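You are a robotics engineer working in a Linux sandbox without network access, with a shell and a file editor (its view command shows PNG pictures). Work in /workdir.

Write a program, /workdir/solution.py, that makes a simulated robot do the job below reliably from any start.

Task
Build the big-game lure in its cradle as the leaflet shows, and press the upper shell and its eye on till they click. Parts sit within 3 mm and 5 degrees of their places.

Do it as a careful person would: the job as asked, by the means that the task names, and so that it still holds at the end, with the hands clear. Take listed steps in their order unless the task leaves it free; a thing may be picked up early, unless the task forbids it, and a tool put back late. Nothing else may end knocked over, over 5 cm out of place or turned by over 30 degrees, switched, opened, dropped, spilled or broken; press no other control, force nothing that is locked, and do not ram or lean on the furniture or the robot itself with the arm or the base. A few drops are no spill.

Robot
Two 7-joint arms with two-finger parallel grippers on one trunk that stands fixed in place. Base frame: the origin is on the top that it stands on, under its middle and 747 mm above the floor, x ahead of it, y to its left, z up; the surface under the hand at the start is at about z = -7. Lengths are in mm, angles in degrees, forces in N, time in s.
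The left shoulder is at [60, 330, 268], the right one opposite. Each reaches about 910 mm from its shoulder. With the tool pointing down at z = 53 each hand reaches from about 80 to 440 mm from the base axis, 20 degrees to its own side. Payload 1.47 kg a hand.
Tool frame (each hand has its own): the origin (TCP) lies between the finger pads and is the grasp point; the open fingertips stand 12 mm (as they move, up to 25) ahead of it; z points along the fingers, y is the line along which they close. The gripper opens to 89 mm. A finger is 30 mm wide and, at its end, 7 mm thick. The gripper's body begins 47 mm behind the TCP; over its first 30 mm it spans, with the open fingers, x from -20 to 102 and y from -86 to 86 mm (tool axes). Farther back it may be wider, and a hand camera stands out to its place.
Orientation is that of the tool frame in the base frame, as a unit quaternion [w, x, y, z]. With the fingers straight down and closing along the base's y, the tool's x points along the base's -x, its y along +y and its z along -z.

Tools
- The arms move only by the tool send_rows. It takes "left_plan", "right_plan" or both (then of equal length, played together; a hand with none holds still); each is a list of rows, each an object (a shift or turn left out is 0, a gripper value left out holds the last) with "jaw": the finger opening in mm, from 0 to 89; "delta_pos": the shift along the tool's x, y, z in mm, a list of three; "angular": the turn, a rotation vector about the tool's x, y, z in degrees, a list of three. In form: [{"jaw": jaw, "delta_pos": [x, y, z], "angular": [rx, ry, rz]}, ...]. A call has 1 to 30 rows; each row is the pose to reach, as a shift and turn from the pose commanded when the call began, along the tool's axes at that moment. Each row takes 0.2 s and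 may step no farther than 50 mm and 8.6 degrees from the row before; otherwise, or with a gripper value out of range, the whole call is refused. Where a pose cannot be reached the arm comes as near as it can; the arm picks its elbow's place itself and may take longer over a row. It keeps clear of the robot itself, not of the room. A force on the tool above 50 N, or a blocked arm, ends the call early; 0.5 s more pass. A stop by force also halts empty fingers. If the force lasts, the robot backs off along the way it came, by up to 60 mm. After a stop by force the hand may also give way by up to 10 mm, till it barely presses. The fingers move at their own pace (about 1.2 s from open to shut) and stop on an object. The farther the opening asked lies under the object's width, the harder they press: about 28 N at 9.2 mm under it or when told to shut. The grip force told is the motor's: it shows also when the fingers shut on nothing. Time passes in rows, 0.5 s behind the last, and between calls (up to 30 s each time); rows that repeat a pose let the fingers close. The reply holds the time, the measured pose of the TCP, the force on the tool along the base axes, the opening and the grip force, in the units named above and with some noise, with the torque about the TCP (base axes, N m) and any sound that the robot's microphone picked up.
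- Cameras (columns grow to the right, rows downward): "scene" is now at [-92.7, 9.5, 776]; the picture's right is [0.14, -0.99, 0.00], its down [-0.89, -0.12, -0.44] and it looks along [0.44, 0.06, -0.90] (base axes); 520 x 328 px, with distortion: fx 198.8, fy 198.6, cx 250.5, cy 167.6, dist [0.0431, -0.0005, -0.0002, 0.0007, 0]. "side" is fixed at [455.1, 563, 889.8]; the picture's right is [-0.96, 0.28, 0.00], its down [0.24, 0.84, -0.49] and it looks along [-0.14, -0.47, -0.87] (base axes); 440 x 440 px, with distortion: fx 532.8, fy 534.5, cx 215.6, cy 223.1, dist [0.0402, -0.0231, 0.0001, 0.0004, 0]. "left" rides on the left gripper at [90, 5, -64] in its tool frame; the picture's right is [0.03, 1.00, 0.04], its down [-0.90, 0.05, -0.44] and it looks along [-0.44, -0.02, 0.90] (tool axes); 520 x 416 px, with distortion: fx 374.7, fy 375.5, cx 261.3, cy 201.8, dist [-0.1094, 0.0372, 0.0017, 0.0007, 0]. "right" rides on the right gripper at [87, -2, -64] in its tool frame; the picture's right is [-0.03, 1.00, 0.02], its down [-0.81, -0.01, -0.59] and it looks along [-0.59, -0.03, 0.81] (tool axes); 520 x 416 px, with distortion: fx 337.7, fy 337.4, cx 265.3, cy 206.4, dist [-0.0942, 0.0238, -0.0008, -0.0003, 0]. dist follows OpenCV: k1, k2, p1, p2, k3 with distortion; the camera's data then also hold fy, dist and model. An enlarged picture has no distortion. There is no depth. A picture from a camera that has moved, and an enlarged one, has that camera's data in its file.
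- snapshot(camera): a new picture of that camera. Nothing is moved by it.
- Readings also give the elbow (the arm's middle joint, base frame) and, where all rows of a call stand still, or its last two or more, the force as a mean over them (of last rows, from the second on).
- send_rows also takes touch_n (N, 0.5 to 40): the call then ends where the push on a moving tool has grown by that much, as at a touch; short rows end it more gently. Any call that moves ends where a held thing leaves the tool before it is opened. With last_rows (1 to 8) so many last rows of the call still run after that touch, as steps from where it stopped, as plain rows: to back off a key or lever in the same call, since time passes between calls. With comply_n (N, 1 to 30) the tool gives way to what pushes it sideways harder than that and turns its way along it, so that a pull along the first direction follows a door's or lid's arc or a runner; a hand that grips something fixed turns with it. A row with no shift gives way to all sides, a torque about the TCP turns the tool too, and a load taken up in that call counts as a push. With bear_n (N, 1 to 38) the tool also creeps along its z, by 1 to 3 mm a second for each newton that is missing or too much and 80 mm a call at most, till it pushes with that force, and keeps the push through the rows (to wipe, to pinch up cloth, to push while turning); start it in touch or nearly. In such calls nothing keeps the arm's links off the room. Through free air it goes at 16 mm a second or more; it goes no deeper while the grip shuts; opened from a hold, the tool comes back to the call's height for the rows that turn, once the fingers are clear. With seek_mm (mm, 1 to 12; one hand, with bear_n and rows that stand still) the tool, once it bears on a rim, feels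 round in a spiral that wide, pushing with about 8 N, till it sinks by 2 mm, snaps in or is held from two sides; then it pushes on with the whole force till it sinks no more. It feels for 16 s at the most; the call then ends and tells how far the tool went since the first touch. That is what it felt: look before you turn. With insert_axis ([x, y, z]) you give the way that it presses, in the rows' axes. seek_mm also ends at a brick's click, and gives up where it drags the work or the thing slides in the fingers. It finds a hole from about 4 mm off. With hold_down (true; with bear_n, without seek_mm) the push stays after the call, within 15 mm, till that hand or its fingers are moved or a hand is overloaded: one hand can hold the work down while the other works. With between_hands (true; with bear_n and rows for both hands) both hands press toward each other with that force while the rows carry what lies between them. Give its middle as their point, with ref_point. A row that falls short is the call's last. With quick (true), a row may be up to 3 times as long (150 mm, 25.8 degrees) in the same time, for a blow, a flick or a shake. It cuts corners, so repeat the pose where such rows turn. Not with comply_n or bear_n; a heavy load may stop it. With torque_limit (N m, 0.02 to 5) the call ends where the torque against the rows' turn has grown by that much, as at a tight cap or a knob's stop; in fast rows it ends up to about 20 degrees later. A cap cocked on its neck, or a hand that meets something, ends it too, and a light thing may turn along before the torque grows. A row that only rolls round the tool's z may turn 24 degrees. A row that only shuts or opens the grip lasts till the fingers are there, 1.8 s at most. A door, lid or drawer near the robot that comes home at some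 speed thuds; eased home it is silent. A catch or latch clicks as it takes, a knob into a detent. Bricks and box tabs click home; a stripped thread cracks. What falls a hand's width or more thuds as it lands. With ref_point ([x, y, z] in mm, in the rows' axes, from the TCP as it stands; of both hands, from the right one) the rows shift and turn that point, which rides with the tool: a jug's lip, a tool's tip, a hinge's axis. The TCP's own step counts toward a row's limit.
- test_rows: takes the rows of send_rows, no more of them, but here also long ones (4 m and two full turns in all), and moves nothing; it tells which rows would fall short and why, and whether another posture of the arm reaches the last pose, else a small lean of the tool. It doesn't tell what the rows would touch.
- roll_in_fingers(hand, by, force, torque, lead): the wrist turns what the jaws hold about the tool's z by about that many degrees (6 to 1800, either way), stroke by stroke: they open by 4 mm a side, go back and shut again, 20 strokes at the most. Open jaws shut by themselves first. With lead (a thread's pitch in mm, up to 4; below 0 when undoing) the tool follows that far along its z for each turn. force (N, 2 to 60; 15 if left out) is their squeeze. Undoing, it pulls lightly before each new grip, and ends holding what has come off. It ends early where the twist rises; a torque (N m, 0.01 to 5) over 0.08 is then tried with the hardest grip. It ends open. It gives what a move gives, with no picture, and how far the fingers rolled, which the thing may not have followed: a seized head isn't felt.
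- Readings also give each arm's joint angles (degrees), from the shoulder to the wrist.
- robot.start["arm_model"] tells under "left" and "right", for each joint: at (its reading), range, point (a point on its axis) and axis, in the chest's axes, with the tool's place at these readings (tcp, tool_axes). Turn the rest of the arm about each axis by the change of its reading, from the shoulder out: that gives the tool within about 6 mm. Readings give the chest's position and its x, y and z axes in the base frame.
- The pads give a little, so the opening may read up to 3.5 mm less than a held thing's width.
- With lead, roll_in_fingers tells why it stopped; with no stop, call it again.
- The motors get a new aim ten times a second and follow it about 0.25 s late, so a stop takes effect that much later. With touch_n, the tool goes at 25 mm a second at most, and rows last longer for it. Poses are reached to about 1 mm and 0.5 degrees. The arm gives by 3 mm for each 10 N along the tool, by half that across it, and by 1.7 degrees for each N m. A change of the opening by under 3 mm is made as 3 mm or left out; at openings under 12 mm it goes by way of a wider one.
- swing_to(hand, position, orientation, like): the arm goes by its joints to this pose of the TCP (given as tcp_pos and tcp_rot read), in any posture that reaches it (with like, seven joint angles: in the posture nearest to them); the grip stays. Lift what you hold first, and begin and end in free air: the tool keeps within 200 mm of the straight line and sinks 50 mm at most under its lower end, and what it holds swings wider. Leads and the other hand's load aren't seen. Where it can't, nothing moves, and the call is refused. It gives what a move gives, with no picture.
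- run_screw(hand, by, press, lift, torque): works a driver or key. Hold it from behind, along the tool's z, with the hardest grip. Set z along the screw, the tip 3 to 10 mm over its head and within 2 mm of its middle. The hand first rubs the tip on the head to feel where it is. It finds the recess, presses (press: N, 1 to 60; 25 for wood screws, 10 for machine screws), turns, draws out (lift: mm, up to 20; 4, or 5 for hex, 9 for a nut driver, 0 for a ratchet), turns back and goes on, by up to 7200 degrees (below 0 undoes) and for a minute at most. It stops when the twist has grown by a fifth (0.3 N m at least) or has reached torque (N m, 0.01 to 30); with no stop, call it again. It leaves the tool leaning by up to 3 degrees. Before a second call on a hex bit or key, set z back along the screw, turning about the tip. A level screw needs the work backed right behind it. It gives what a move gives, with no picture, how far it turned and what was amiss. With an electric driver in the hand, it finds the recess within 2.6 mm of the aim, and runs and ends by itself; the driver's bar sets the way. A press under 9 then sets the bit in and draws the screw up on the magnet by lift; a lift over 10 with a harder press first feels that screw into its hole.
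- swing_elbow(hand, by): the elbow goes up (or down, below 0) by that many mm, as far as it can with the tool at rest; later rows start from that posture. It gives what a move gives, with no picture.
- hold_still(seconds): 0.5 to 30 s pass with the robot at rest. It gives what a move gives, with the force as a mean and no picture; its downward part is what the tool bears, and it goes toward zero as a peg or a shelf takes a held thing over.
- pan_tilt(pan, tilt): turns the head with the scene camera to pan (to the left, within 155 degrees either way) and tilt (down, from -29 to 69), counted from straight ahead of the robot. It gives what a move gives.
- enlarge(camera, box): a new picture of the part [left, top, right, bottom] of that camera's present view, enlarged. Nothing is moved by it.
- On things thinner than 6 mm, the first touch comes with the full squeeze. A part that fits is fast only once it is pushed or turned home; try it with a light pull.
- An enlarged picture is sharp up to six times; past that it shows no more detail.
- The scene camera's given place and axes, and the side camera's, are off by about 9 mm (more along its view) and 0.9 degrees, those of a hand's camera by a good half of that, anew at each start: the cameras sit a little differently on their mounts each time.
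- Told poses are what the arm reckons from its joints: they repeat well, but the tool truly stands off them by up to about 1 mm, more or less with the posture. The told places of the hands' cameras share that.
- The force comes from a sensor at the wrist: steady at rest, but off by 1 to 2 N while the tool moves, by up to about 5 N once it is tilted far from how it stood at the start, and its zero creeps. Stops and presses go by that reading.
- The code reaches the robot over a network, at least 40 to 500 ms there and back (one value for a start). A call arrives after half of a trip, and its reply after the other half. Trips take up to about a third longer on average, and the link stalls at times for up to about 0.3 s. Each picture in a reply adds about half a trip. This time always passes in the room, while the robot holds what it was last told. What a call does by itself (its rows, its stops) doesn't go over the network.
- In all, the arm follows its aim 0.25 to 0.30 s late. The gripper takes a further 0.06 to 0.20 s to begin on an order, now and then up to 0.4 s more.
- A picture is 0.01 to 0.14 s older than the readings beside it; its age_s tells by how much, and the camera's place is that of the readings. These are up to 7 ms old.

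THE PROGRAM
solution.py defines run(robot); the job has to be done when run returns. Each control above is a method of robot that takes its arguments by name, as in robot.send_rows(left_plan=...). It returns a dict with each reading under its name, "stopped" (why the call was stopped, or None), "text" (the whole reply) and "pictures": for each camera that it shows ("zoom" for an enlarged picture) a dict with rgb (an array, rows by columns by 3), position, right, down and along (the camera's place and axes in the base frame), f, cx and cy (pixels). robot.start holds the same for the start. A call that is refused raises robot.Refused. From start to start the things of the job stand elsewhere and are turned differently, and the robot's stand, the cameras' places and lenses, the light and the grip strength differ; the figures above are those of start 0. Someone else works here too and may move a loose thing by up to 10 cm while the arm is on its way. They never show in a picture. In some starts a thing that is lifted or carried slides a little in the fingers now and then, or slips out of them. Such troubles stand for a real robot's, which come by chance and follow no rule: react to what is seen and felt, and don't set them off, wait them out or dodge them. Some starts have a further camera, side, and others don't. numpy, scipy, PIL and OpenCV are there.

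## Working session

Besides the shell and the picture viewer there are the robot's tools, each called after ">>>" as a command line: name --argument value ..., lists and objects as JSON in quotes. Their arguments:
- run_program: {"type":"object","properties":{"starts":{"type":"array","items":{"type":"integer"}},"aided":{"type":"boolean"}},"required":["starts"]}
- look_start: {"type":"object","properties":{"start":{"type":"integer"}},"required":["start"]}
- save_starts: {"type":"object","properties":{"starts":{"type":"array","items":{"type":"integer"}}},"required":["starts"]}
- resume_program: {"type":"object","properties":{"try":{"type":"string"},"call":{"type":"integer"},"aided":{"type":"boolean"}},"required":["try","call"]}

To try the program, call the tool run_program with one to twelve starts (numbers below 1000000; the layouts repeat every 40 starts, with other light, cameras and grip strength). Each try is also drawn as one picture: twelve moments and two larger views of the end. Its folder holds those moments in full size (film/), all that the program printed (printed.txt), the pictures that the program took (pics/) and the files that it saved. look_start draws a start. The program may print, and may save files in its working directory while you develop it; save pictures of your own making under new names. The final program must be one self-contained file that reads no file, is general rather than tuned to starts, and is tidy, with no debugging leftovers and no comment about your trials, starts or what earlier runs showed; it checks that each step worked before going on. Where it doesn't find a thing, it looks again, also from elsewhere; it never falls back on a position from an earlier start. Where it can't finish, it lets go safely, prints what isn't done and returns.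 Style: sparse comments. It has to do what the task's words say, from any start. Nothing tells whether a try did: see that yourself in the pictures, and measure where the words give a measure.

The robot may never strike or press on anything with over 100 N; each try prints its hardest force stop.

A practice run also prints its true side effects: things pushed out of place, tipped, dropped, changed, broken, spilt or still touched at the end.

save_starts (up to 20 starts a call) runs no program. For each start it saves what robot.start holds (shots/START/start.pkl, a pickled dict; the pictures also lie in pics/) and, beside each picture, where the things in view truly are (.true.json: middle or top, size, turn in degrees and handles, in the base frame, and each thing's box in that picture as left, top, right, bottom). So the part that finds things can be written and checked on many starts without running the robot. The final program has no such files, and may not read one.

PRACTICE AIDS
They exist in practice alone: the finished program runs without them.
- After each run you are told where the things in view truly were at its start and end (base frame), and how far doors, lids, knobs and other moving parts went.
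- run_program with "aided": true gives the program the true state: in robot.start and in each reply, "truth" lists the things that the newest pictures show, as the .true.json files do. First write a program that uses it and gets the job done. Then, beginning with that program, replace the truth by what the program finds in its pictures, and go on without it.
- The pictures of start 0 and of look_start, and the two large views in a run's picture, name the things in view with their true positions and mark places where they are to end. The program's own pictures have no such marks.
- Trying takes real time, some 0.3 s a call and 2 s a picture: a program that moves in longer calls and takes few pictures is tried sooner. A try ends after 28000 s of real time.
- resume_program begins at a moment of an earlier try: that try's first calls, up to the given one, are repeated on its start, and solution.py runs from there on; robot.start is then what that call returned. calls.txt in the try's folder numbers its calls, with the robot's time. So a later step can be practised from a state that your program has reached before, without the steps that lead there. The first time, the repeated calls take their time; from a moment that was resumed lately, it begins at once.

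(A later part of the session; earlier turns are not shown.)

```bash
cd /workdir && md5sum solution.py && cat src/d_4job.py
```

```text
ac2db81bc0ea64175bde6cf55a8a51d8  solution.py


class Cornered(Trouble):
    """No grip fits the parts where they lie."""

    def __init__(self, kind, parts):
        super().__init__(f"there is no way to take the {kind}")
        self.parts = parts


class Lost(Trouble):
    """A part is nowhere to be found, so that trying again is of no use."""


class Job(Bench):
    def __init__(self, robot):
        super().__init__(robot)
        self.tried, self.balked, self.origin = [], [], None
        self.mishaps = (Trouble, robot.Refused, ValueError, cv2.error)

    # planning

    def obstacles(self, part):
        """Points of the other parts, and of the surfaces that the fingertips may come close to."""
        slab = grid(*(np.arange(low, high + 1, 5) for low, high in CRADLE_TOP.T), (0, -7, -14)) * self.scale
        fixed = self.fixed_parts()
        others = [other for other in self.loose if other is not part] + [p for p in fixed if "shell" not in p.kind]
        inside = part.lying and self.over_lure(part.centre)
        surfaces = [self.ground, self.bumps, apply(self.cradle, slab)]
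        surfaces += [p.walls() if inside and p.shape.hollow else p.cloud() for p in fixed if "shell" in p.kind]
        return np.concatenate([other.cloud() for other in others]), np.concatenate(surfaces)

    def gap(self, pose, opening, obstacles):
        things, surfaces = (hand_gap(pose, opening, points) for points in obstacles)
        corners = apply(inv(self.cradle) @ pose, np.concatenate([grid(*box) for box in hand_boxes(opening)]))
        low, high = CRADLE_TOP * self.scale
        slab = np.c_[low - corners[:, :2], corners[:, :2] - high, corners[:, 2]].max(1).min()
        surfaces = min(surfaces, slab, corners[:, 2].min() + CRADLE_HEIGHT * self.scale)
        return min(things, 3.5 + surfaces, 5.5 + 3 * surfaces)

    def pose_cost(self, arm, pose, width, obstacles, load):
        reach = max(self.room.cost(arm, pose), self.room.cost(arm, self.raised(pose, load)))
        gap = self.gap(pose, width + 6, obstacles) if reach < 70 else 0
        return reach + min(max(0, (5 - gap) / 1.2) ** 2, 100) + 30 * (gap < 0)

    def distrust(self, part, grip):
        """The extra cost of a part, and of a grip on it, that did not work before."""
        return sum(2 + 3 * (norm(rotvec(inv(plan.grip.tool) @ grip.tool)) < 4)
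                   for plan in self.tried if norm(plan.part.centre - part.centre) < 8)

    def wariness(self, part, tool):
        """The extra cost of shutting the fingers along a line on which they failed to take the part before."""
        return sum(8 for plan in self.balked
                   if norm(plan.part.centre - part.centre) < 8 and abs(plan.tool[:3, 1] @ tool[:3, 1]) > 0.9)

    def free_places(self, part, grip):
        """Poses on the cradle's margin, or on the closed lure, at which the part can be let go."""
        others = [other.cloud()[::3, :2] for other in self.loose + self.fixed_parts() if other is not part]
        taken, places = KDTree(np.concatenate(others)), []
        for spot in FREE_SPOTS + SPOTS_ON_LURE * (part.kind == "eye"):
            for place in round_about(shift(*np.multiply(spot, self.scale)), 30):
                points = apply(place @ grip.rest, part.shape.cloud[::3])
                low = points[points[:, 2] < 1.5, :2] / self.scale
                free = spot in SPOTS_ON_LURE or taken.query(apply(self.cradle, points)[:, :2])[0].min() > 4
                if free and (low > CRADLE_TOP[0]).all() and (low < CRADLE_TOP[1]).all():
                    places.append(self.cradle @ place @ grip.release)
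        return places

    def plans_with(self, arm, part, grip, step, near):
        """For one grip: the easiest way to put the part down, with the easiest way to take it from each side."""
        load, obstacles = apply(inv(grip.tool), part.shape.cloud[::7]), self.obstacles(part)

        def costs(poses, held=grip):
            tools = [pose @ held.tool for pose in poses]
            return np.array([self.pose_cost(arm, tool, held.width, obstacles, load) for tool in tools])

        poses = likenesses(part)
        picks = costs(poses)
        if picks.min() > 70:
            return []
        goals = likenesses(self.in_place(step)) if grip.rest is None else self.free_places(part, grip)
        if not goals:
            return []
        puts = costs(goals)
        if part.lying and grip.rest is grip.release:
            easiest, later = puts.argsort()[:30], righting_grips(part, self.scale)[:3]
            goals = [goals[k] for k in easiest]
            puts = puts[easiest] + [min(20, *(costs(likenesses(self.part(part.kind, goal)), held).min()
                                              for held in later)) for goal in goals]
        picks += [self.wariness(part, pose @ grip.tool) for pose in poses]
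        if near is not None:
            picks += [min(3, norm(rotvec(inv(near) @ pose @ grip.tool)) / 12) for pose in poses]
        best = [side[picks[side].argmin()] for side in np.array_split(range(len(poses)), min(3, len(poses)))]
        return [Plan(picks[k] + puts.min(), arm, part, grip, poses[k] @ grip.tool, goals[puts.argmin()]) for k in best]

    def plans(self, arms, parts, step, near=None):
        """Ways to bring one of the parts to its place, or to a free spot first; the easiest come first."""
        options, ready = [], []
        for arm, part in product(arms, parts):
            for grip in grips_for(part, self.scale) if part.kind == step.kind else shifting_grips(part):
                extra = 8 * part.lying + 20 * (arm is not self.arm_for(part.centre)) * (len(arms) > 1)
                options.append((grip.cost + self.distrust(part, grip) + extra, arm, part, grip))
        for least, arm, part, grip in sorted(options, key=lambda option: option[0]):
            while ready and ready[0].cost <= least + 1:
                yield ready.pop(0)
            ready += [plan._replace(cost=plan.cost + least) for plan in self.plans_with(arm, part, grip, step, near)]
            ready.sort(key=lambda plan: plan.cost)
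        yield from ready

    def choose(self, arms, parts, step, near=None):
        """The easiest plan that the arm can follow, and the pose above the part."""
        for plan in islice(self.plans(arms, parts, step, near), 60):
            if plan.cost > 70 + self.distrust(plan.part, plan.grip) + self.wariness(plan.part, plan.tool):
                log('plan cost', plan.cost)
                break
            self.use(plan.arm)
            load, put = apply(inv(plan.grip.tool), plan.part.shape.cloud[::7]), plan.goal @ plan.grip.tool
            above, across = self.raised(plan.tool, load), self.raised(put, load)
            way = self.room.route(plan.arm, plan.arm.pose, above) + [plan.tool, above]
            if plan.arm.can_follow(way + self.room.route(plan.arm, above, across, load) + [put]):
                log('plan', step.name, plan.arm.side, plan.cost, 'tool', plan.tool, 'grip', plan.grip.tool, 'put', put)
                return plan, above
        raise Cornered(step.kind, parts)

    def widest_opening(self, pose, part, width):
        obstacles = self.obstacles(part)
        least = min(4.0, self.gap(pose, width + 6, obstacles) - 0.3)
        return next(width + more for more in (16, 12, 9, 6) if self.gap(pose, width + more, obstacles) >= least)

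    # taking

    def examine(self, part, views):
        """Measures the part and its neighbours in close views."""
        near = [other for other in self.loose + self.fixed_parts()[1:] if other is not part
                and norm(other.centre - part.centre) < 40 + part.shape.radius + other.shape.radius]
        fixed = [other for other in near if other not in self.loose]
        blockers = solids_of(near, not self.over_lure(part.centre))
        pose, share = surest(relocate(part, views, solids) for solids in (blockers, solids_of(fixed, True)))
        if share < (0.8 if part.kind in ROUND else 0.72) and not part.shape.large:
            pixel, level = views[-1].project(part.centre), part.cloud()[:, 2].min()
            readings = readings_at(pixel, part.kind, part.shape, views[-1], level, near, True)
            fits = [relocate(other, views, blockers)
                    for other in cheapest_first((-merit, other) for other, merit in readings)[:6]]
            pose, share = surest([(pose, share)] + [(other, merit - 0.08) for other, merit in fits])
        log('examine', part.kind, share, pose, 'moved', apply(pose, part.shape.centre) - part.centre, 'foot', apply(pose, part.shape.cloud)[:, 2].min() - self.table, view=views[-1], parts=[part, *near], scale=self.scale)
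        if share < (0.62 if part.kind in ROUND else 0.46 if part.kind == "lip" else 0.52):
            self.forget(part)
            raise Trouble(f"the {part.kind} is not where it was")
        part.pose = pose
        part.settle(views[-1], self.table - (2 if len(views) == 1 else 6))
        board, foot, self.bumps = self.table + BOARD_HEIGHT, part.cloud()[:, 2].min(), NOTHING
        if not part.shape.large and foot < board - 4.5:
            self.bumps = boards_beside(part, near, views, board)
        elif not part.shape.large and foot < board + 4.5:
            self.bumps = np.concatenate([bumps_around(part, near, view, board) for view in views])
        for other in near:
            if other in self.loose and len(views) > 1 and not other.shape.large:
                pose, share = relocate(other, views, solids_of([part] + [rest for rest in near if rest is not other]))
                if share > 0.6:
                    other.pose = pose
                if coincide(part, other, views[-1]) and not part.shape.large:
                    self.forget(other)

    def close_view(self, part, yaws=()):
        """A view of the part from one of the yaws, or without any from where the hand is."""
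        radius, distance, tiles = (125, 260, 2) if part.shape.large else (part.shape.radius + 28, 180, 1)
        points = around(part.centre, radius)
        return self.look_from(points, distance, yaws, tiles=tiles, subject=part) if yaws else self.look(points, tiles)

    def study(self, part):
        self.use(self.arm_for(part.centre))
        first = self.close_view(part, range(-180, 180, 60))
        self.examine(part, [first])
        self.examine(part, [first, self.close_view(part, [tool_yaw(first.tool) + side for side in (-100, 100)])])

    def approach(self, parts, step):
        """Picks one of the parts, measures it from two sides and gives the plan, with the hand above it."""
        plan, above = self.choose(self.arms, parts, step)
        part = plan.part
        try:
            aside = self.close_view(part, [tool_yaw(above) + side for side in (-80, 80)])
            self.examine(part, [aside])
            for _ in range(3):
                self.move(above, jaw=self.widest_opening(plan.tool, part, plan.grip.width))
                self.examine(part, [aside, self.close_view(part)])
                plan, above = self.choose([self.arm], [part], step, plan.tool)
                if norm(rotvec(inv(self.arm.pose) @ above)) < 25:
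                    break
        finally:
            self.tried.append(plan)
        self.move(above, jaw=self.widest_opening(plan.tool, part, plan.grip.width))
        return plan

    def go_for(self, step):
        """Approaches a part for the step, or else a neighbour that may be in its way; gives the plan."""
        for _ in range(2):
            self.search([step.kind])
            parts = [part for part in self.loose if part.kind == step.kind]
            if parts:
                break
        else:
            raise Lost(f"no {step.kind} is to be seen")
        try:
            return self.approach([part for part in parts if self.over_lure(part.centre)] or parts, step)
        except Cornered as cornered:
            parts = cornered.parts
        for part in parts:
            self.study(part)
        body = KDTree(np.concatenate([part.cloud() for part in parts]))
        others = [other for other in self.loose if other not in parts and not other.shape.large]
        for group in (parts, [other for other in others if body.query(other.cloud())[0].min() < 25]):
            with suppress(Cornered):
                return self.approach(group, step)
        for part in parts:
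            self.forget(part)
        raise Cornered(step.kind, parts)

    def take(self, plan):
        """Grips the part and lifts it."""
        arm, part, above, width = self.arm, plan.part, self.arm.aim, plan.grip.width
        widest, unladen = self.widest_opening(plan.tool, part, width), arm.force[2]
        way_in = shift(*(40 * unit(UP - plan.tool[2, 1] * plan.tool[:3, 1]))) @ plan.tool
        self.forget(part)
        self.balked.append(plan)
        for opening, aside in ((widest, shift()), (width + 4.5, shift(y=1)), (width + 4.5, shift(y=-1))):
            arm.follow([way_in @ aside], jaw=opening)
            touched = arm.follow([plan.tool @ aside], 3, touch_n=6)
            log('  down', opening, touched, inv(plan.tool) @ arm.pose, when=touched)
            if not touched or norm((arm.pose - plan.tool @ aside)[:3, 3]) < 3:
                break
        else:
            raise Trouble(f"the fingers met something above the {part.kind}")
        if part.kind == "lip" and part.lying and not touched:
            # the fingertips feel for the ground, and leave room for how they advance as they shut
            advance = (tip_reach(opening) - tip_reach(width)) * plan.tool[2, 2]
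            arm.follow([shift(z=-3 - advance) @ plan.tool], 0.8, touch_n=4)
            arm.follow([shift(z=advance) @ arm.aim])
        stopped = arm.set_jaw(width + 4.5, width + 1.2, width - 2.1, 0)
        log('gripped', arm.opening, width, 'from', opening, 'off', inv(plan.tool) @ arm.pose, arm.force)
        if stopped or not -(10 if width > 30 else 3.6) < arm.opening - width < 1.5 or arm.opening < 1.2:
            arm.set_jaw(opening)
            raise Trouble(f"the fingers missed the {part.kind}")
        self.origin = plan.tool @ inv(plan.grip.tool)
        x, _, z = apply(inv(arm.pose), plan.tool[:3, 3])
        self.held = self.part(part.kind, shift(x, 0, z) @ inv(plan.grip.tool))
        arm.follow([way_in, above], 12)
        log('weight', unladen - arm.force[2])
        if unladen - arm.force[2] > (1.8 if part.shape.large or part.kind == "weight" else 1.1):
            raise Trouble(f"something came up with the {part.kind}")
        self.balked.pop()

    # putting

    def sight_line(self):
        """The way from the camera to the near side of the held part, in the tool frame."""
        sights = self.held.cloud() - (self.arm.mount @ self.arm.mount_error)[:3, 3]
        return unit(sights[norm(sights) < np.percentile(norm(sights), 20 if self.held.kind == "lip" else 80)].mean(0))

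    def sight_held(self, view):
        """Corrects the held part's pose in the hand by the view, in case it has slid."""
        held, shape = self.held, self.held.shape
< truncated lines 264-292 >
...(self.arm.pose, around(self.held.centre, reach)),
                       around((self.lure @ place)[:3, 3], reach + 21)]
        view = self.look(points, 1 + self.held.shape.large)
        return self.sight_work(view, [self.sight_held(view)])

    def tool_for(self, place):
        return self.lure @ place @ inv(self.held.pose)

    def beside(self, above):
        """Poses near this one from which the camera sees the work past the held shell; the best come first."""
        top, options = self.topmost(), []
        points = apply(top.pose, top.shape.marks[::3, :3])
        for offset in grid((0, 45, -45), (-115, -90, -65, 65, 90, 115), (0, 50)):
            pose = shift(*apply(turn(z=tool_yaw(above)), offset)) @ above
            seen = self.arm.would_see(pose, points, solids_of([self.part(self.held.kind, pose @ self.held.pose)], True))
            options.append((self.room.cost(self.arm, pose, self.load()) + norm(offset) / 15 - 15 * seen.mean(), pose))
        return cheapest_first(options)[:6]

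    def hover(self, place):
        """Carries the held part over its place, and on the way looks at both."""
        for _ in range(3):
            above = self.raised(self.tool_for(place), self.load())
            self.move(*self.beside(above) if self.held.shape.large else [above])
            if self.sight(place):
                return self.move(self.raised(self.tool_for(place), self.load()))
            if self.held.shape.large:
                self.set_down(self.origin)
            self.find_work()
            if not self.held:
                break
        raise Trouble("the cradle is not where it was")

    def lower(self, tool):
        """Lowers the hand straight to a little under the pose's height, till it touches; gives the height left."""
        arm = self.arm
        touched = arm.follow([shift(z=tool[2, 3] - 4.5 - arm.aim[2, 3]) @ arm.aim], 1.5, touch_n=5)
        log('lowered', touched, arm.pose[2, 3] - tool[2, 3], inv(tool) @ arm.pose, arm.force)
        return arm.pose[2, 3] - tool[2, 3] if touched else None

    def feel(self, pattern):
        """Rubs the held part about under a light push; tells whether it sank into its guide."""
        arm, start, force = self.arm, self.arm.aim, self.arm.force
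        frame, last = levelled(start @ self.held.pose), start
        for x, y, yaw in pattern:
            pose = frame @ shift(x, y, -1.6) @ turn(z=yaw) @ inv(frame) @ start
            arm.aim, last = last, pose
            arm.confirm(pose, arm.send([pose] * 2))
            log('  feel', x, y, yaw, (arm.pose - start)[:3, 3], arm.force)
            if arm.pose[2, 3] < start[2, 3] - 1.0:
                return True
            if norm((arm.force - force)[:2]) > 11:
                break
        arm.aim = last
        arm.follow([start])
        return False

    def slide_held(self, drop):
        """Moves the held part's pose along the camera's line of sight, so that it lies lower by about drop."""
        sight = self.sight_line()
        self.held.pose = shift(*(sight * drop / max(-self.arm.pose[2, :3] @ sight, 0.7))) @ self.held.pose

    def release(self):
        part = self.part(self.held.kind, self.arm.pose @ self.held.pose)
        self.arm.set_jaw(self.widest_opening(self.arm.pose, part, self.arm.opening))
        self.held = None
        with suppress(Trouble):
            self.arm.follow([shift(z=18) @ self.arm.aim, shift(z=18) @ self.raised(self.arm.aim)], 10)
        return part

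    def sway_down(self, tool):
        """Sways the upper shell down over the lip, on which it would tip in the fingers without being felt."""
        arm, frame = self.arm, self.lure @ LIP_SLOT
        arm.follow([frame @ shift(*offset) @ inv(frame) @ tool for offset in SWAY], 3, touch_n=5)
        log('swayed', arm.aim[2, 3] - tool[2, 3], arm.force)
        arm.follow([shift(z=arm.aim[2, 3] - tool[2, 3]) @ tool])

    def ease_in(self, tool, entry, lenient):
        """Lowers the held part, feeling for its guide; tells whether it went down to its place."""
        kind, first = self.held.kind, self.lower(tool)
        if first is None:
            return False
        left, home = first, max(3.0 if kind in SNAP_ON else 1.7, min(first - 8, 7) * (kind == "lip"))
        for _ in range(5):
            if left < home or not any(self.feel(pattern) for pattern in rubs_for(kind, entry - left)):
                break
            left = self.lower(tool)
            if left is None:
                break
        if left is not None and left < max(home, (entry - 5) * lenient, min(first - entry + 1, 5)):
            return True
        if 1.5 < abs(first - entry + 0.3) < 4.2 and kind in (*CYLINDERS, "eye"):
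            self.slide_held(first - entry)
        return False

    def insert(self, step, goal):
        arm, place, entry = self.arm, inv(self.lure) @ goal, step.entry * self.scale
        for attempt in range(3):
            self.hover(place)
            if not arm.follow([shift(z=entry + 6) @ self.tool_for(place)], 5, touch_n=6):
                if not self.held.shape.large:
                    self.sight(place)
                tool = self.tool_for(place)
                arm.follow([shift(z=entry + 4) @ tool], 2, touch_n=6)
                if step.kind == "upper shell":
                    self.sway_down(shift(z=entry) @ tool)
                if self.ease_in(tool, entry, attempt == 2):
                    return self.release()
            arm.follow([self.raised(arm.aim, self.load())], 10)
        raise Trouble(f"the {step.name} does not go in")

    def set_down(self, goal):
        tool = goal @ inv(self.held.pose)
        self.move(self.raised(tool, self.load()))
        if not self.arm.follow([shift(z=7) @ tool], 4, touch_n=6):
            self.lower(tool)
        self.loose.append(self.release())

    def put_aside(self, plan):
        self.move(self.raised(plan.goal @ inv(self.held.pose), self.load()))
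        with suppress(Trouble):
            self.sight_held(self.look(apply(self.arm.pose, around(self.held.centre, self.held.shape.radius + 15))))
        self.set_down(plan.goal)
        self.loose[-1].pose = plan.goal @ inv(plan.grip.release) @ plan.grip.rest

    def press(self, step):
        """Presses the part home with the shut fingertips, till it clicks."""
        arm = self.arm
        for x, deeper in ((0, 0), (0, 2), (40, 2), (-40, 2)):
            top = (*STUD, 24.4) if step.kind == "eye" else (x, 2, SHELL_HEIGHT)
            spot = apply(self.lure, np.multiply(top, self.scale))
            self.touch(spot + UP, 5)
            arm.send([arm.aim] * 10, bear_n=38)
            log('bear', arm.force, arm.clicked)
            if deeper and not arm.clicked:
                arm.send([arm.aim @ shift(z=deeper * k / 8) for k in range(1, 9)])
            arm.send([shift(z=0.3 * norm(arm.force) + 4) @ arm.aim] * 2)
            arm.follow([shift(z=25) @ self.raised(arm.aim)], 10)
            if arm.clicked:
                return
        self.loose.append(self.in_place(step))
        raise Trouble(f"the {step.name} does not click")

    # checking

    def seat_of(self, step, view):
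        """The part's pose if the view shows it in its place."""
        part = self.in_place(step)
        shape, poses, sigmas = part.shape, [part.pose], [0.1, 0.1, 2, 0.2, 0.2, 3]
        blockers = solids_of([self.in_place(other) for other in self.built if other is not step], True)
        if shape.large:
            poses, sigmas, blockers = poses + match(shape, poses, view, 6, 0.7), [2, 2, 2, 1, 1, 1], ()
        pose, share = best_fit(shape, poses, [view], sigmas, reaches=(3, 2, 1.5, 1, 0.6, 0.4), blockers=blockers)
        pose, clarity = with_ring(shape, pose, [view], blockers)
        off = np.abs(apply(pose, shape.cloud) - part.cloud()).max(0)
        log('CHECK', step.name, share, clarity, off, view=view, parts=[part], scale=self.scale)
        if share > 0.55 and clarity > 0.36 and norm(off[:2]) < 4 and off[2] < (4 if step.kind in SNAP_ON else 2.3):
            return pose

    def check(self, step):
        """Looks, if need be from three sides, whether the part sits in its place. If not, it counts as loose again."""
        part, views = self.in_place(step), []
        points, large = around(part.centre, part.shape.radius + 25), part.shape.large
        for sides in [(-90, 90), (-50, 130), (50, -130)] if large else [(), (-60,), (60,)]:
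            yaws = [heading(part.pose[:3, 0]) + side for side in sides]
            with suppress(Trouble):
                views.append(self.look_from(points, 260 if large else 190, yaws, tiles=1 + large) if yaws
                             else self.look(points))
                if not large:
                    self.sight_work(views[-1], [part])
                pose = self.seat_of(step, views[-1])
                if pose is not None:
                    if large:
                        self.lure = shift(*pose[:2, 3], self.lure[2, 3]) @ turn(z=heading(pose[:3, 0]))
                    return
        self.last_seen[part.kind] = part.centre
        if views:
            part.pose, share = relocate(part, views[-2:], () if large else solids_of(self.fixed_parts(), True))
            self.loose += [part] if share > 0.55 else []
        raise Trouble(f"the {step.name} does not sit in its place")

    def overview(self):
        """A view of the whole lure from its side."""
        self.use(self.arm_for(self.lure[:3, 3]))
        view = self.look_from(around(self.lure[:3, 3], 130), 250,
                              [heading(self.lure[:3, 0]) + 90 * k for k in (-1, 1)], tiles=2)
        if not self.sight_work(view):
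            self.find_work()
            raise Trouble("the lure is not where it was")
        return view

    def inspect(self):
        """Before the lure is closed: looks whether all that is in it still sits in its place."""
        view = self.overview()
        for step in [step for step in self.built[1:] if self.seat_of(step, view) is None]:
            self.built.remove(step)
            self.check(step)
            self.built.append(step)

    def off_centre(self):
        """Looks how far the lure lies ahead of its place in the cradle."""
        view = self.overview()
        poses = [self.lure @ shift(x, 0, -SHELL_HEIGHT * self.scale) for x in (0, -2, 2)]
        cradle, share = best_fit(self.shapes["cradle"], poses, [view], [2, 2, 0.01, 0.01, 0.01, 1],
                                 blockers=solids_of(self.fixed_parts()[1:], True))
        log('OFF', share, inv(cradle) @ self.lure)
        if share < 0.45:
            raise Trouble("the cradle's pegs are not to be seen")
        return (inv(cradle) @ self.lure)[0, 3]

    def centre(self):
        """Slides the closed lure, under the fingertips, to the middle of the play that the cradle's pegs leave it."""
        for _ in range(3):
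            off = self.off_centre()
            if abs(off) < 1:
                return
            self.touch(apply(self.lure, [0, 2, SHELL_HEIGHT * self.scale]) + UP, 5)
            log('  drag from', self.arm.pose, self.arm.force)
            # the arm gives by about a millimetre before the lure slides
            pressed, back = shift(z=-3) @ self.arm.aim, -(off + np.sign(off)) * self.lure[:3, 0]
            self.arm.follow([pressed, shift(*back) @ pressed], 0.5)
            log('  drag to', self.arm.pose, self.arm.force)
            self.arm.follow([shift(z=25) @ self.raised(self.arm.aim)], 10)

    # the whole

    def places_back(self):
        """Where the held part may go: where it came from, to the easiest free spots, or straight down."""
        arm, held = self.arm, self.held
        points = apply(self.origin, held.shape.cloud)
        rest = shift(*-points.mean(0)[:2], -points[:, 2].min()) @ self.origin
        grip, obstacles = Grip(0, inv(held.pose), arm.opening, rest, rest), self.obstacles(held)
        spots = cheapest_first((self.pose_cost(arm, spot @ grip.tool, grip.width, obstacles, self.load()), spot)
                               for spot in self.free_places(held, grip))
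        below = shift(z=self.table - lowest(arm.pose, self.load())) @ arm.pose @ held.pose
        return ([self.origin] + spots[:6:5] + [self.origin] * 2)[:3] + [below]

    def recover(self):
        """Lifts the hand clear and sets down what it still holds."""
        arm = self.arm
        for attempt in range(4):
            with suppress(*self.mishaps):
                if self.held:
                    arm.set_jaw(0)
                    self.last_seen[self.held.kind] = arm.pose[:3, 3]
                    if arm.opening < 1.2:
                        self.held = None
                arm.follow([self.raised(arm.aim, self.load())], 10)
                if self.held:
                    self.set_down(self.places_back()[attempt])
                return

    def persist(self, action, *arguments, times=3):
        for _ in range(times - 1):
            try:
                return action(*arguments)
            except Lost:
                raise
            except self.mishaps as trouble:
                print(f"Trying again: {trouble}.")
                self.recover()
        return action(*arguments)

    def next_step(self):
        if self.held:
            raise Trouble(f"the {self.held.kind} is still in the hand")
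        step = next(step for step in STEPS if step not in self.built)
        if step.kind == "upper shell" and not any(plan.part.kind == step.kind for plan in self.tried):
            self.inspect()
        for _ in range(6):
            plan = self.go_for(step)
            self.take(plan)
            if plan.grip.rest is None:
                break
            self.put_aside(plan)
        else:
            raise Trouble(f"the {step.kind} does not stay upright")
        self.arm.clicked = False
        self.insert(step, plan.goal)
        self.check(step)
        if step.kind in SNAP_ON:
            self.press(step)
        self.built.append(step)
        self.tried, self.balked = [], []

    def build(self):
        try:
            self.persist(self.clear_view)
            self.persist(self.find_cradle)
            self.persist(self.calibrate, self.right)
            self.search(["weight", "rattle", "hanger", "lip", "eye"], 2, 4)
            self.persist(self.calibrate, self.left)
            self.search(["lower shell", "upper shell"], 1, 3)
            for _ in range(2 * len(STEPS)):
                if len(self.built) < len(STEPS):
                    self.persist(self.next_step, times=20)
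            if len(self.built) == len(STEPS):
                self.persist(self.centre)
        except self.mishaps as trouble:
            print(f"Giving up: {trouble}.")
            self.recover()
        with suppress(*self.mishaps):
            self.park()
        undone = [step.name for step in STEPS if step not in self.built]
        print(f"Not done: {', '.join(undone)}." if undone else "The lure is built.")


def run(robot):
    Job(robot).build()
```

```bash
cd /workdir && cat src/d_3job.py
```

```text
# ---------------------------------------------------------------- the job

Step = namedtuple("Step", "name kind x y z yaw entry")
# entry: how far above its place a part first meets what guides it
STEPS = ([Step("lower shell", "lower shell", 0, 0, 0, 0, 10.0)]
         + [Step(f"{kind} at {x} mm", kind, x, y, SHELL_FLOOR, yaw, 8.7 if kind == "hanger" else 10.7)
            for kind, x, y, yaw in SOCKETS]
         + [Step("lip", "lip", *apply(LIP_SLOT, [-8.3, 0, 0]), heading(LIP_SLOT[:3, 0]), 13.6),
            Step("upper shell", "upper shell", 0, 0, 0, 0, 13.6), Step("eye", "eye", *STUD, SHELL_HEIGHT, 0, 4.0)])
SNAP_ON = ("upper shell", "eye")
FREE_SPOTS = [(x, -54, 0) for x in (-110, -70, -25, 115)] + [(x, 38, 0) for x in (-110, -70, 110)]
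SPOTS_ON_LURE = [(x, 0, 2 * SHELL_HEIGHT) for x in (0, 30)]
CARRY_HEIGHT = 76.0
# shifts in x and y and turns by which a part is rubbed over the mouth of its guide
RINGS = [(*point[:2], 0) for radius, count in ((0.8, 6), (1.6, 10)) for point in circle(radius, count=count)]
ACROSS = [(max(0, 0.3 * k - 4), 2.3 * np.sin(0.35 * k), 0) for k in range(1, 31)]
ALONG = [(x, 0.4 * (-1) ** x, 0) for x in (-1, -2, -1, 0, 1, 2, 3, 1, -1, -2, -3, -4, -5)]
TWISTS = [(0, 0, 3 * k) for k in (1, 0, -1, -2, 0, 1, 2, 3, 1, -1, -3)]
# shifts along and across the lip, and heights over its top
SWAY = [(0.8 * np.sin(0.5 * k), 1.5 * np.sin(0.8 * k), 1.5 - k / 7) for k in range(44)]


def around(centre, radius):
    return circle(radius, *centre, 12)


def rescaled(pose, view, scale):
    """Where a part of nominal size would look as one of that scale does at the pose."""
    return shift(*((pose[:3, 3] - view.eye) * (1 / scale - 1))) @ pose


def rubs_for(kind, depth):
    """The patterns for a part that rests so far under the mouth of its guide."""
    if kind == "lip":
        return [ALONG, ACROSS] if depth > 1.8 else [ACROSS, ALONG]
    return [TWISTS if kind == "hanger" and depth > 3.5 else RINGS]


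def cheapest_first(options):
    return [option for _, option in sorted(options, key=lambda entry: entry[0])]


class Bench:
    """What is known of the work place, and the arms' moves and looks in it. One arm works at a time."""

    def __init__(self, robot):
        self.robot = robot
        self.left, self.right = self.arms = Arm(robot, "left"), Arm(robot, "right")
        self.arm = self.room = self.cradle = self.lure = self.held = None
        self.scale, self.shapes, self.table = 1.0, make_shapes(1.0), -5.0
        self.loose, self.built, self.ground, self.bumps = [], [], NOTHING, NOTHING
        self.tables, self.last_seen, self.variety = {}, {}, cycle((0, 0, 20, -20, 35, -10, -35))

    # what stands where

    def place_of(self, step):
        return shift(*np.multiply((step.x, step.y, step.z), self.scale)) @ turn(z=step.yaw)

    def part(self, kind, pose):
        return Part(kind, self.shapes[kind], pose)

    def in_place(self, step):
        return self.part(step.kind, self.lure @ self.place_of(step))

    def fixed_parts(self):
        return [self.part("cradle", self.cradle)] + [self.in_place(step) for step in self.built]

    def topmost(self):
        """The cradle or shell that the next part goes onto."""
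        return [part for part in self.fixed_parts() if part.shape.large][-1]

    def slab(self):
        """The cradle's board, as a thing that hides what lies beside it."""
        return Solid(grid(*CRADLE_TOP.T, (-2.5, -CRADLE_HEIGHT)) * self.scale), self.cradle

    def over_lure(self, point):
        return bool(self.built) and norm(apply(inv(self.cradle), point)[:2] / LURE_HALVES) < self.scale

    def level_at(self, point):
        """About how high a loose part rests there."""
        if self.over_lure(point):
            return self.topmost().centre[2] + SHELL_HEIGHT / 2
        spot = apply(inv(self.cradle), point)[:2] / self.scale
        return self.table + (CRADLE_HEIGHT + 3 if ((spot > CRADLE_TOP[0]) & (spot < CRADLE_TOP[1])).all() else 6)

    def load(self):
        """Points of the held part, in the tool frame."""
        return self.held.cloud()[::7] if self.held else NOTHING

    def raised(self, pose, load=NOTHING):
        return shift(z=max(0, self.table + CARRY_HEIGHT - lowest(pose, load))) @ pose

    # moving

    def try_swings(self, route):
        """Goes along the route by the joints, in as few swings as keep clear; tells whether it could."""
        arm, joints, stops = self.arm, self.arm.joints, []
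        while route:
            ways = ((k, np.linspace(joints, arm.posture(route[k]), 25)) for k in reversed(range(min(len(route), 5))))
            k = next((k for k, way in ways if self.room.clears(arm, way, self.load(), self.table + 68)), None)
            if k is None:
                log('no swing')
                return False
            stops.append(route[k])
            joints, route = arm.posture(route[k]), route[k + 1:]
        return all(arm.swing(pose) for pose in stops)

    def try_move(self, goal, jaw=None):
        """Goes through free air, by rows where the elbow stays up and clear, else by swings; tells whether it could."""
        arm, start, load = self.arm, self.arm.pose, self.load()
        route = self.room.route(arm, start, goal, load)
        postures = arm.track(route)
        foreseeable = np.abs(postures[:, 2]).max() < 65 or np.ptp(postures, axis=0).max() < 5
        by_rows = ((foreseeable or self.room.is_roomy(arm)) and self.room.clears(arm, postures, load, self.table)
                   and arm.can_follow(route))
        drift_allowed = np.clip(self.room.wall_gap(*arm.chain(postures[-1])) / 3, 10, 60)
        ends_well = foreseeable and arm.elbow_drift(postures[-1]) < drift_allowed and postures[-1, 5] > -20
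        if not (by_rows and ends_well) and self.try_swings(route):
            if jaw is not None:
                arm.set_jaw(jaw)
            return True
        if not by_rows or arm.pose is not start:
            log('no move', goal, by_rows)
            return False
        arm.follow(route, 25 if self.held else 40, jaw)
        return True

    def aloft(self, bearings):
        """Easy poses high over the work, toward the bearings; the best come first."""
        options = []
        for (k, bearing), radius in product(enumerate(bearings), (250, 310, 370, 430)):
            pose = shift(*self.arm.shoulder[:2]) @ turn(z=bearing) @ shift(radius, 0, 305) @ facing_down(0)
            options.append((2.5 * k + radius / 40 + self.room.cost(self.arm, pose, self.load()), pose))
        return cheapest_first(options)[:8]

    def move(self, *goals, jaw=None):
        """Goes to the first of the goals to which there is a way, if need be by way of a pose high up."""
        def reach(poses):
            return any(self.try_move(pose, jaw) for pose in poses)

        def detours():
            yield self.aloft([self.arm.bearing(self.arm.pose)])
            yield [shift(z=rise) @ self.arm.pose for rise in (220, 150, 80) if self.arm.pose[2, 3] + rise < 420]
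            yield self.aloft([self.arm.bearing(self.arm.pose)])
            yield self.aloft([self.arm.bearing(goals[0])])

        if not (reach(goals) or any(reach(poses) and reach(goals) for poses in detours())):
            raise Trouble(f"the {self.arm.side} arm finds no way")

    def park(self):
        arm, outward = self.arm, 1 if self.arm is self.left else -1
        bearing = 0.0 if arm is self.left else -25.0
        if self.cradle is not None:
            bearing = outward * max(outward * bearing,
                                    outward * arm.bearing(self.cradle) + (70 if arm is self.left else 85))
        self.move(*self.aloft(bearing - outward * np.arange(0, 40, 10)))

    def arm_for(self, spot):
        return min(self.arms, key=lambda arm: norm(arm.shoulder[:2] - spot[:2]) - 60 * (arm is self.arm))

    def use(self, arm):
        if self.arm not in (None, arm):
            self.park()
        self.arm = arm
        if arm in self.tables:
            lift = shift(z=self.tables[arm] - self.table)
            self.table, self.cradle, self.lure = self.tables[arm], lift @ self.cradle, lift @ self.lure

    def touch(self, spot, doubt):
        """Sets the shut fingertips on the spot; gives the height at which they meet it."""
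        arm, options = self.arm, []
        for yaw in (0, 30, -30, 60, -60, 120, -120, 180):
            pose = shift(*spot) @ shift(z=tip_reach(0)) @ facing_down(tool_yaw(arm.pose) + yaw)
            options.append((round(max(self.room.cost(arm, pose), self.room.cost(arm, self.raised(pose)))), pose))
        tool = cheapest_first(options)[0]
        self.move(self.raised(tool), jaw=0)
        arm.set_jaw(0)
        if (arm.follow([shift(z=doubt) @ tool], 3, touch_n=6)
                or not arm.follow([shift(z=-doubt) @ tool], 0.6, touch_n=4)):
            raise Trouble("the fingertips did not meet the work where it was seen")
        return arm.pose[2, 3] - tip_reach(0)

    # looking

    def look(self, points, tiles=1):
        view = self.arm.look(points, tiles)
        view.blockers.append((Room.STAND, self.room.leaflet))
        if self.arm in self.tables:
            view.blockers.append(self.slab())
        return view

    def look_from(self, points, distance, yaws, lean=0.0, tiles=1, subject=None):
        """Goes to a pose that has the camera about at that distance, lean and one of the yaws, and looks."""
        options, body, blockers = [], NOTHING, []
        if subject and not subject.shape.large:
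            others = [other for other in self.loose + self.fixed_parts() if other is not subject]
            body, blockers = subject.cloud()[::9], [self.slab(), *solids_of(others)]
        for yaw, more_yaw, more_lean, farther in product(yaws, (0, -20, 20, -50, 50), (0, -12, 12, 24), (0, -30, 50)):
            pose = self.arm.aimed(points.mean(0), distance + farther, yaw + more_yaw, lean + more_lean)
            pose = self.raised(pose, self.load())
            cost = abs(more_yaw) / 15 + abs(more_lean) / 10 + abs(farther) / 40
            cost += 15 * hidden((pose @ self.arm.mount)[:3, 3], body, blockers).sum() / max(len(body), 1)
            options.append((cost + self.room.cost(self.arm, pose, self.load()), pose))
        poses = cheapest_first(option for option in options if option[0] < 30)
        if any(self.try_move(pose, None if self.held or distance < 185 else 89) for pose in poses[:4] + poses[4:60:7]):
            return self.look(points, tiles)
        raise Trouble(f"the {self.arm.side} arm finds no place to look from")

    def scene_view(self, points):
        lens = self.robot.snapshot(camera="scene")["pictures"]["scene"]
        return View(enlarged(self.robot, "scene", lens, camera_pose(lens), points, 2))

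    def find_room(self):
        self.robot.pan_tilt(pan=0, tilt=60)
        self.room = Room(self.scene_view(around([300, 0, 0], 1100)), self.table)
        log('room', self.room.leaflet, self.room.walls.ravel(), self.room.walls @ [60, 330, 0, 1])

    def clear_view(self):
        """Takes both hands up, over the leaflet's height, and aside."""
        self.find_room()
        for self.arm in self.arms:
            self.try_move(shift(z=max(0, 315 - self.arm.pose[2, 3])) @ self.arm.pose)
        for self.arm in self.arms:
            with suppress(Trouble):
                self.park()
        self.find_room()
        for self.arm in self.arms:
            self.park()
        self.room.measure_wall(self.left.look(around(self.left.pose[:3, 3] * [1, 1, 0], 400)), self.table)

    def find_cradle(self):
        shape = self.shapes["cradle"]
        for pan, y in ((0, 0), (-20, -250), (20, 250)):
            self.robot.pan_tilt(pan=pan, tilt=60)
            view = self.scene_view(grid((40, 640), (y - 450, y + 420), [0]))
            middle, poses = shift(250, y - 50, self.table + CRADLE_HEIGHT), []
            for size in (0.93, 0.965, 1, 1.035, 1.07):
                poses += match(shape, round_about(rescaled(middle, view, size), 2), view, 240, 2.2, keep=2)
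            pose, share = best_fit(shape, poses, [view], [20, 20, 20, 0.7, 0.7, 3], reaches=(8, 6, 4, 3, 2, 1.5))
            log('scene', share, view=view)
            if share > 0.6:
                self.cradle = shift(*view.on_level(pose[:3, 3] - view.eye, middle[2, 3])) @ turn(z=heading(pose[:3, 0]))
                return
        raise Trouble("the cradle is not to be seen")

    def calibrate(self, arm):
        """Finds the hand camera's true place, the cradle and the lure's size from several views of the cradle."""
        self.use(arm)
        shape, sightings, first = self.shapes["cradle"], [], self.cradle
        scale_sigma = 0.001 if self.tables else 0.05
        for roll, lean, distance in ((0, 5, 280), (60, -12, 200), (135, 20, 400), (115, -10, 200), (-70, 30, 190),
                                     (-130, -5, 330), (-30, 0, 240), (30, 20, 350), (90, 5, 260), (-90, 5, 230)):
            try:
                view = self.look_from(apply(self.cradle, grid((-135, 135), (-50, 50), [0])), distance,
                                      [arm.bearing(self.cradle) + roll], lean)
            except Trouble:
                continue
            poses = [rescaled(self.cradle, view, size) @ turn(z=yaw)
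                     for size in (1, 0.94, 0.97, 1.03, 1.06) for yaw in (-2, -1, 0, 1, 2)]
            pose, share = best_fit(shape, match(shape, poses, view, 45, 1.2), [view], [10, 10, 10, 0.7, 0.7, 3],
                                   reaches=(4, 3, 2, 1.2, 0.8, 0.6))
            log('cal', roll, share, when=share < 0.8)
            if share > 0.55:
                sightings.append((view, pose))
                _, self.cradle, _, slack = solve_mount(shape, sightings, scale_sigma)
            if share <= 0.55 or slack > 1.5:
                self.find_work()
                sightings = []
            if len(sightings) == 6:
                break
        if len(sightings) < 4:
            raise Trouble(f"the {arm.side} camera's views of the cradle disagree")
        error, self.cradle, size, slack = solve_mount(shape, sightings, scale_sigma, self.touch(self.cradle[:3, 3], 8))
        log('calibrated', error, self.cradle, size * self.scale, slack)
        if not self.tables and norm((self.cradle - first)[:2, 3]) < 40:
            self.room.leaflet = shift(*(self.cradle - first)[:3, 3]) @ self.room.leaflet
        arm.mount_error = error
        self.scale *= size
        self.shapes = make_shapes(self.scale)
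        self.table = self.tables[arm] = self.cradle[2, 3] - CRADLE_HEIGHT * self.scale
        self.lure = self.cradle @ shift(z=SHELL_HEIGHT * self.scale)
        arm.follow([self.raised(arm.pose)])

    def shift_work(self, pose):
        change = pose @ inv(self.topmost().pose)
        if not self.built or norm((change @ self.cradle - self.cradle)[:3, 3]) > 4:
            self.cradle = change @ self.cradle
        if self.lure is not None:
            self.lure = change @ self.lure

    def find_work(self):
        """Looks for the cradle with what is built in it, which is not where it was."""
        top = self.topmost()
        for roll in (0, 70, -70):
            view = self.look_from(around(top.centre, 230), 380, [self.arm.bearing(top.pose) + roll], 10, 2)
            held = [self.part(self.held.kind, view.tool @ self.held.pose)] if self.held else []
            poses = [found for size in ((1,) if self.tables else (1, 0.94, 0.97, 1.03, 1.06)) for found in match(
                top.shape, round_about(rescaled(top.pose, view, size), 2), view, 160, 1.8, keep=2)]
            pose, share = best_fit(top.shape, poses, [view], [10, 10, 5, 0.3, 0.3, 3], reaches=(4, 3, 2, 1, 0.6),
                                   blockers=solids_of(held, True))
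            log('find_work', share, view=view)
            if share > 0.55:
                spot = view.on_level(pose[:3, 3] - view.eye, top.pose[2, 3])
                return self.shift_work(shift(*spot) @ turn(z=heading(pose[:3, 0])))
        raise Trouble(f"the {top.kind} is not to be seen")

    def sight_work(self, view, others=()):
        """Corrects the lure's pose by the view; tells whether it was there."""
        top = self.topmost()
        inside = [part for part in self.fixed_parts()[1:] if part.kind != top.kind]
        blockers = solids_of([*inside, *others], True)
        poses = [top.pose] + match(top.shape, [top.pose @ turn(z=yaw) for yaw in (0, -1, 1)], view, 6, 0.7, 1, blockers)
        pose, share = best_fit(top.shape, poses, [view], [2, 2, 1, 0.2, 0.2, 1], blockers=blockers)
        log('work', share, inv(top.pose) @ pose, view=view, parts=[top, *inside, *others], scale=self.scale)
        if share > 0.45:
            self.shift_work(levelled(pose))
        return share > 0.45

    def take_stock(self, view, found):
        """Joins the parts found in the view with those known; of each thing the best reading stays."""
        known = list(self.loose)
        for part in known:
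            blockers = solids_of([other for other in known if not coincide(part, other, view)], True)
            found[part] = 0.5
            if view.shows(part.cloud()[::9], blockers).mean() > 0.8:
                pose, found[part] = relocate(part, [view], blockers)
                part.pose = pose if found[part] > 0.62 else part.pose
        self.loose = []
        for part in sorted(found, key=found.get, reverse=True):
            if found[part] < 0.45:
                self.last_seen[part.kind] = part.centre
            elif not any(coincide(part, other, view) for other in self.loose):
                self.loose.append(part)

    def survey(self, spot, yaw, kinds, thorough):
        self.use(self.arm_for(spot))
        view = self.look_from(around([*spot, self.table], 260), 380, [yaw], tiles=3)
        log('survey', spot, yaw, view=view, scale=self.scale, table=self.table, side=self.arm.side, leaflet=self.room.leaflet, parts=self.fixed_parts())
        if "shell" in kinds[0]:
            found = [find_shell(kind, self.shapes[kind], view, self.table + 7) for kind in self.lacking(kinds)]
            self.take_stock(view, {part: share for part, share in found if share > 0.6})
        else:
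            known = [part for part in self.loose if part.shape.large] + self.fixed_parts()
            shapes = {step.kind: self.shapes[step.kind] for step in STEPS if step not in self.built}
            lost = self.lacking(kinds) if thorough else []
            self.take_stock(view, find_fittings(shapes, view, self.table, self.level_at, known, lost))
        self.ground = np.r_[self.ground[~view.shows(self.ground)], raised_ground(view, self.table, self.loose)]
        log('loose', [(p.kind[:3] + 'L' * p.lying.item(), *p.centre.round().astype(int).tolist()) for p in self.loose])

    def forget(self, part):
        self.loose = [other for other in self.loose if other is not part]
        self.last_seen[part.kind] = part.centre

    def lacking(self, kinds):
        todo = [step.kind for step in STEPS if step not in self.built]
        return [kind for kind in kinds if todo.count(kind) > sum(part.kind == kind for part in self.loose)]

    def search(self, kinds, fewest=0, most=14):
        """Looks, from one place after another, till the parts of these kinds that are still needed are found."""
        x, y = self.cradle[:2, 3]
        side = 1 if "shell" in kinds[0] else -1
        beside = (x + 10, y + 275 * side)
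        spots = [(beside, 0), (beside, 75), (beside, -75), ((x, y), 0), ((x + 100, y + 380 * side), 0),
                 ((x - 70, y + 400 * side), 0), ((x - 70, y), 60), ((x, y - 275 * side), 0),
                 ((x + 130, y + 150 * side), 0), ((620, y + 380 * side), 140 * side),
                 ((620, y - 380 * side), -140 * side)]
        if kinds[0] in self.last_seen:
            near = self.last_seen[kinds[0]][:2]
            spots = [(near, 0), (near, 90), spots[0], (near, -90)] + spots[1:]
        for count, (spot, yaw) in enumerate(spots[:most]):
            one_will_do = count > 1 and len(kinds) == 1 and any(part.kind in kinds for part in self.loose)
            if count >= fewest and (one_will_do or not self.lacking(kinds)):
                return
            with suppress(Trouble):
                self.survey(np.array(spot), yaw + next(self.variety), kinds, count > 0 or kinds[0] in self.last_seen)
```

```bash
cd /workdir && ls runs | tail -8 && for d in runs/034_*; do echo "== $d"; grep -n -i -E "trying again|giving up|not done|lure is built|DROP|force" $d/log.txt | cut -c1-170 | head -40; done
```

```text
033_start295
033_start302
034_start323
034_start330
034_start337
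034_start344
034_start349
034_start356
== runs/034_start323
44:308 PRINT Trying again: DROP weight 3.
146:918 PRINT Giving up: no weight is to be seen.
147:928 PRINT Not done: weight at -2 mm, rattle at 14 mm, rattle at 44 mm, hanger at 91 mm, hanger at 28 mm, hanger at -91 mm, lip, upper shell, eye.
== runs/034_start330
42:370 PRINT Trying again: DROP weight 6.
72:538 PRINT Trying again: DROP weight 9.
119:913 PRINT Trying again: DROP rattle 0.
141:1021 PRINT Trying again: DROP hanger 13.
219:1204 PRINT Trying again: the hanger at 91 mm does not go in.
296:1372 PRINT Trying again: the hanger at 91 mm does not go in.
407:1586 PRINT Trying again: the hanger at 91 mm does not go in.
491:1763 PRINT Trying again: the hanger at 91 mm does not go in.
568:1929 PRINT Trying again: the hanger at 91 mm does not go in.
596:2037 PRINT Trying again: DROP hanger 5.
653:2916 PRINT Giving up: no hanger is to be seen.
654:2929 PRINT Not done: hanger at 28 mm, hanger at -91 mm, lip, upper shell, eye.
== runs/034_start337
10:83 PRINT Trying again: the right camera's views of the cradle disagree.
50:339 PRINT Trying again: DROP weight 5.
83:425 REPLY {'stopped': 'stopped in row 1 (right hand): the force on the tool passed its limit at 50 N (the readings are from after the stop); the commanded pose is now 
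84:425 PRINT Trying again: the right arm did not arrive (stopped in row 1 (right hand): the force on the tool passed its limit at 50 N (the readings are from after the st
130:656 PRINT Trying again: DROP weight 20.
168:789 PRINT Trying again: DROP rattle 34.
209:893 PRINT Trying again: DROP hanger 0.
220:956 PRINT Trying again: the hanger is not where it was.
281:1197 PRINT Trying again: DROP hanger 0.
293:1286 PRINT Trying again: the part slipped out of the fingers.
310:1385 PRINT Trying again: the hanger at 28 mm does not go in.
339:1510 PRINT Trying again: DROP hanger 10.
379:1631 PRINT Trying again: the left arm finds no way.
397:1677 PRINT Trying again: the left arm finds no way.
415:1724 PRINT Trying again: the left arm finds no way.
435:1771 PRINT Trying again: the left arm finds no way.
451:1815 PRINT Trying again: the part slipped out of the fingers.
466:1865 PRINT Trying again: the part slipped out of the fingers.
475:1904 PRINT Trying again: the fingers missed the hanger.
530:2216 PRINT Trying again: the part slipped out of the fingers.
555:2342 PRINT Trying again: DROP lip 20.
658:2642 PRINT Trying again: DROP eye 0.
678:2712 PRINT The lure is built.
== runs/034_start344
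42:312 PRINT Trying again: DROP weight 13.
50:379 PRINT Trying again: the part slipped out of the fingers.
84:615 PRINT Trying again: the part slipped out of the fingers.
101:712 PRINT Trying again: DROP weight 18.
106:754 PRINT Trying again: the weight is not where it was.
151:891 PRINT Trying again: DROP rattle 21.
181:1022 PRINT Trying again: DROP hanger 0.
211:1166 PRINT Trying again: DROP hanger 0.
242:1276 PRINT Trying again: DROP hanger 35.
279:1405 PRINT Trying again: the part slipped out of the fingers.
288:1470 PRINT Trying again: DROP lip 0.
333:1637 PRINT Trying again: DROP eye 7.
369:1801 PRINT The lure is built.
== runs/034_start349
15:129 PRINT Trying again: the right camera's views of the cradle disagree.
68:463 PRINT Trying again: DROP weight 0.
92:581 PRINT Trying again: DROP weight 28.
127:703 PRINT Trying again: DROP rattle 0.
157:833 PRINT Trying again: DROP hanger 2.
170:875 PRINT Trying again: the hanger at 91 mm does not go in.
184:932 PRINT Trying again: the hanger at 91 mm does not go in.
198:989 PRINT Trying again: the hanger at 91 mm does not go in.
212:1047 PRINT Trying again: the hanger at 91 mm does not go in.
226:1103 PRINT Trying again: the hanger at 91 mm does not go in.
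240:1166 PRINT Trying again: the hanger at 91 mm does not go in.
254:1230 PRINT Trying again: the hanger at 91 mm does not go in.
268:1295 PRINT Trying again: the hanger at 91 mm does not go in.
282:1358 PRINT Trying again: the hanger at 91 mm does not go in.
296:1416 PRINT Trying again: the hanger at 91 mm does not go in.
310:1473 PRINT Trying again: the hanger at 91 mm does not go in.
324:1538 PRINT Trying again: the hanger at 91 mm does not go in.
338:1601 PRINT Trying again: the hanger at 91 mm does not go in.
352:1662 PRINT Trying again: the hanger at 91 mm does not go in.
366:1723 PRINT Trying again: the hanger at 91 mm does not go in.
380:1782 PRINT Trying again: the hanger at 91 mm does not go in.
394:1847 PRINT Trying again: the hanger at 91 mm does not go in.
408:1915 PRINT Trying again: the hanger at 91 mm does not go in.
422:1973 PRINT Giving up: the hanger at 91 mm does not go in.
424:1992 PRINT Not done: hanger at 91 mm, hanger at 28 mm, hanger at -91 mm, lip, upper shell, eye.
== runs/034_start356
42:276 PRINT Trying again: DROP weight 11.
68:436 PRINT Trying again: there is no way to take the weight.
75:510 PRINT Trying again: there is no way to take the weight.
83:599 PRINT Trying again: the part slipped out of the fingers.
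141:1252 PRINT Giving up: no weight is to be seen.
142:1261 PRINT Not done: weight at -2 mm, rattle at 14 mm, rattle at 44 mm, hanger at 91 mm, hanger at 28 mm, hanger at -91 mm, lip, upper shell, eye.
```

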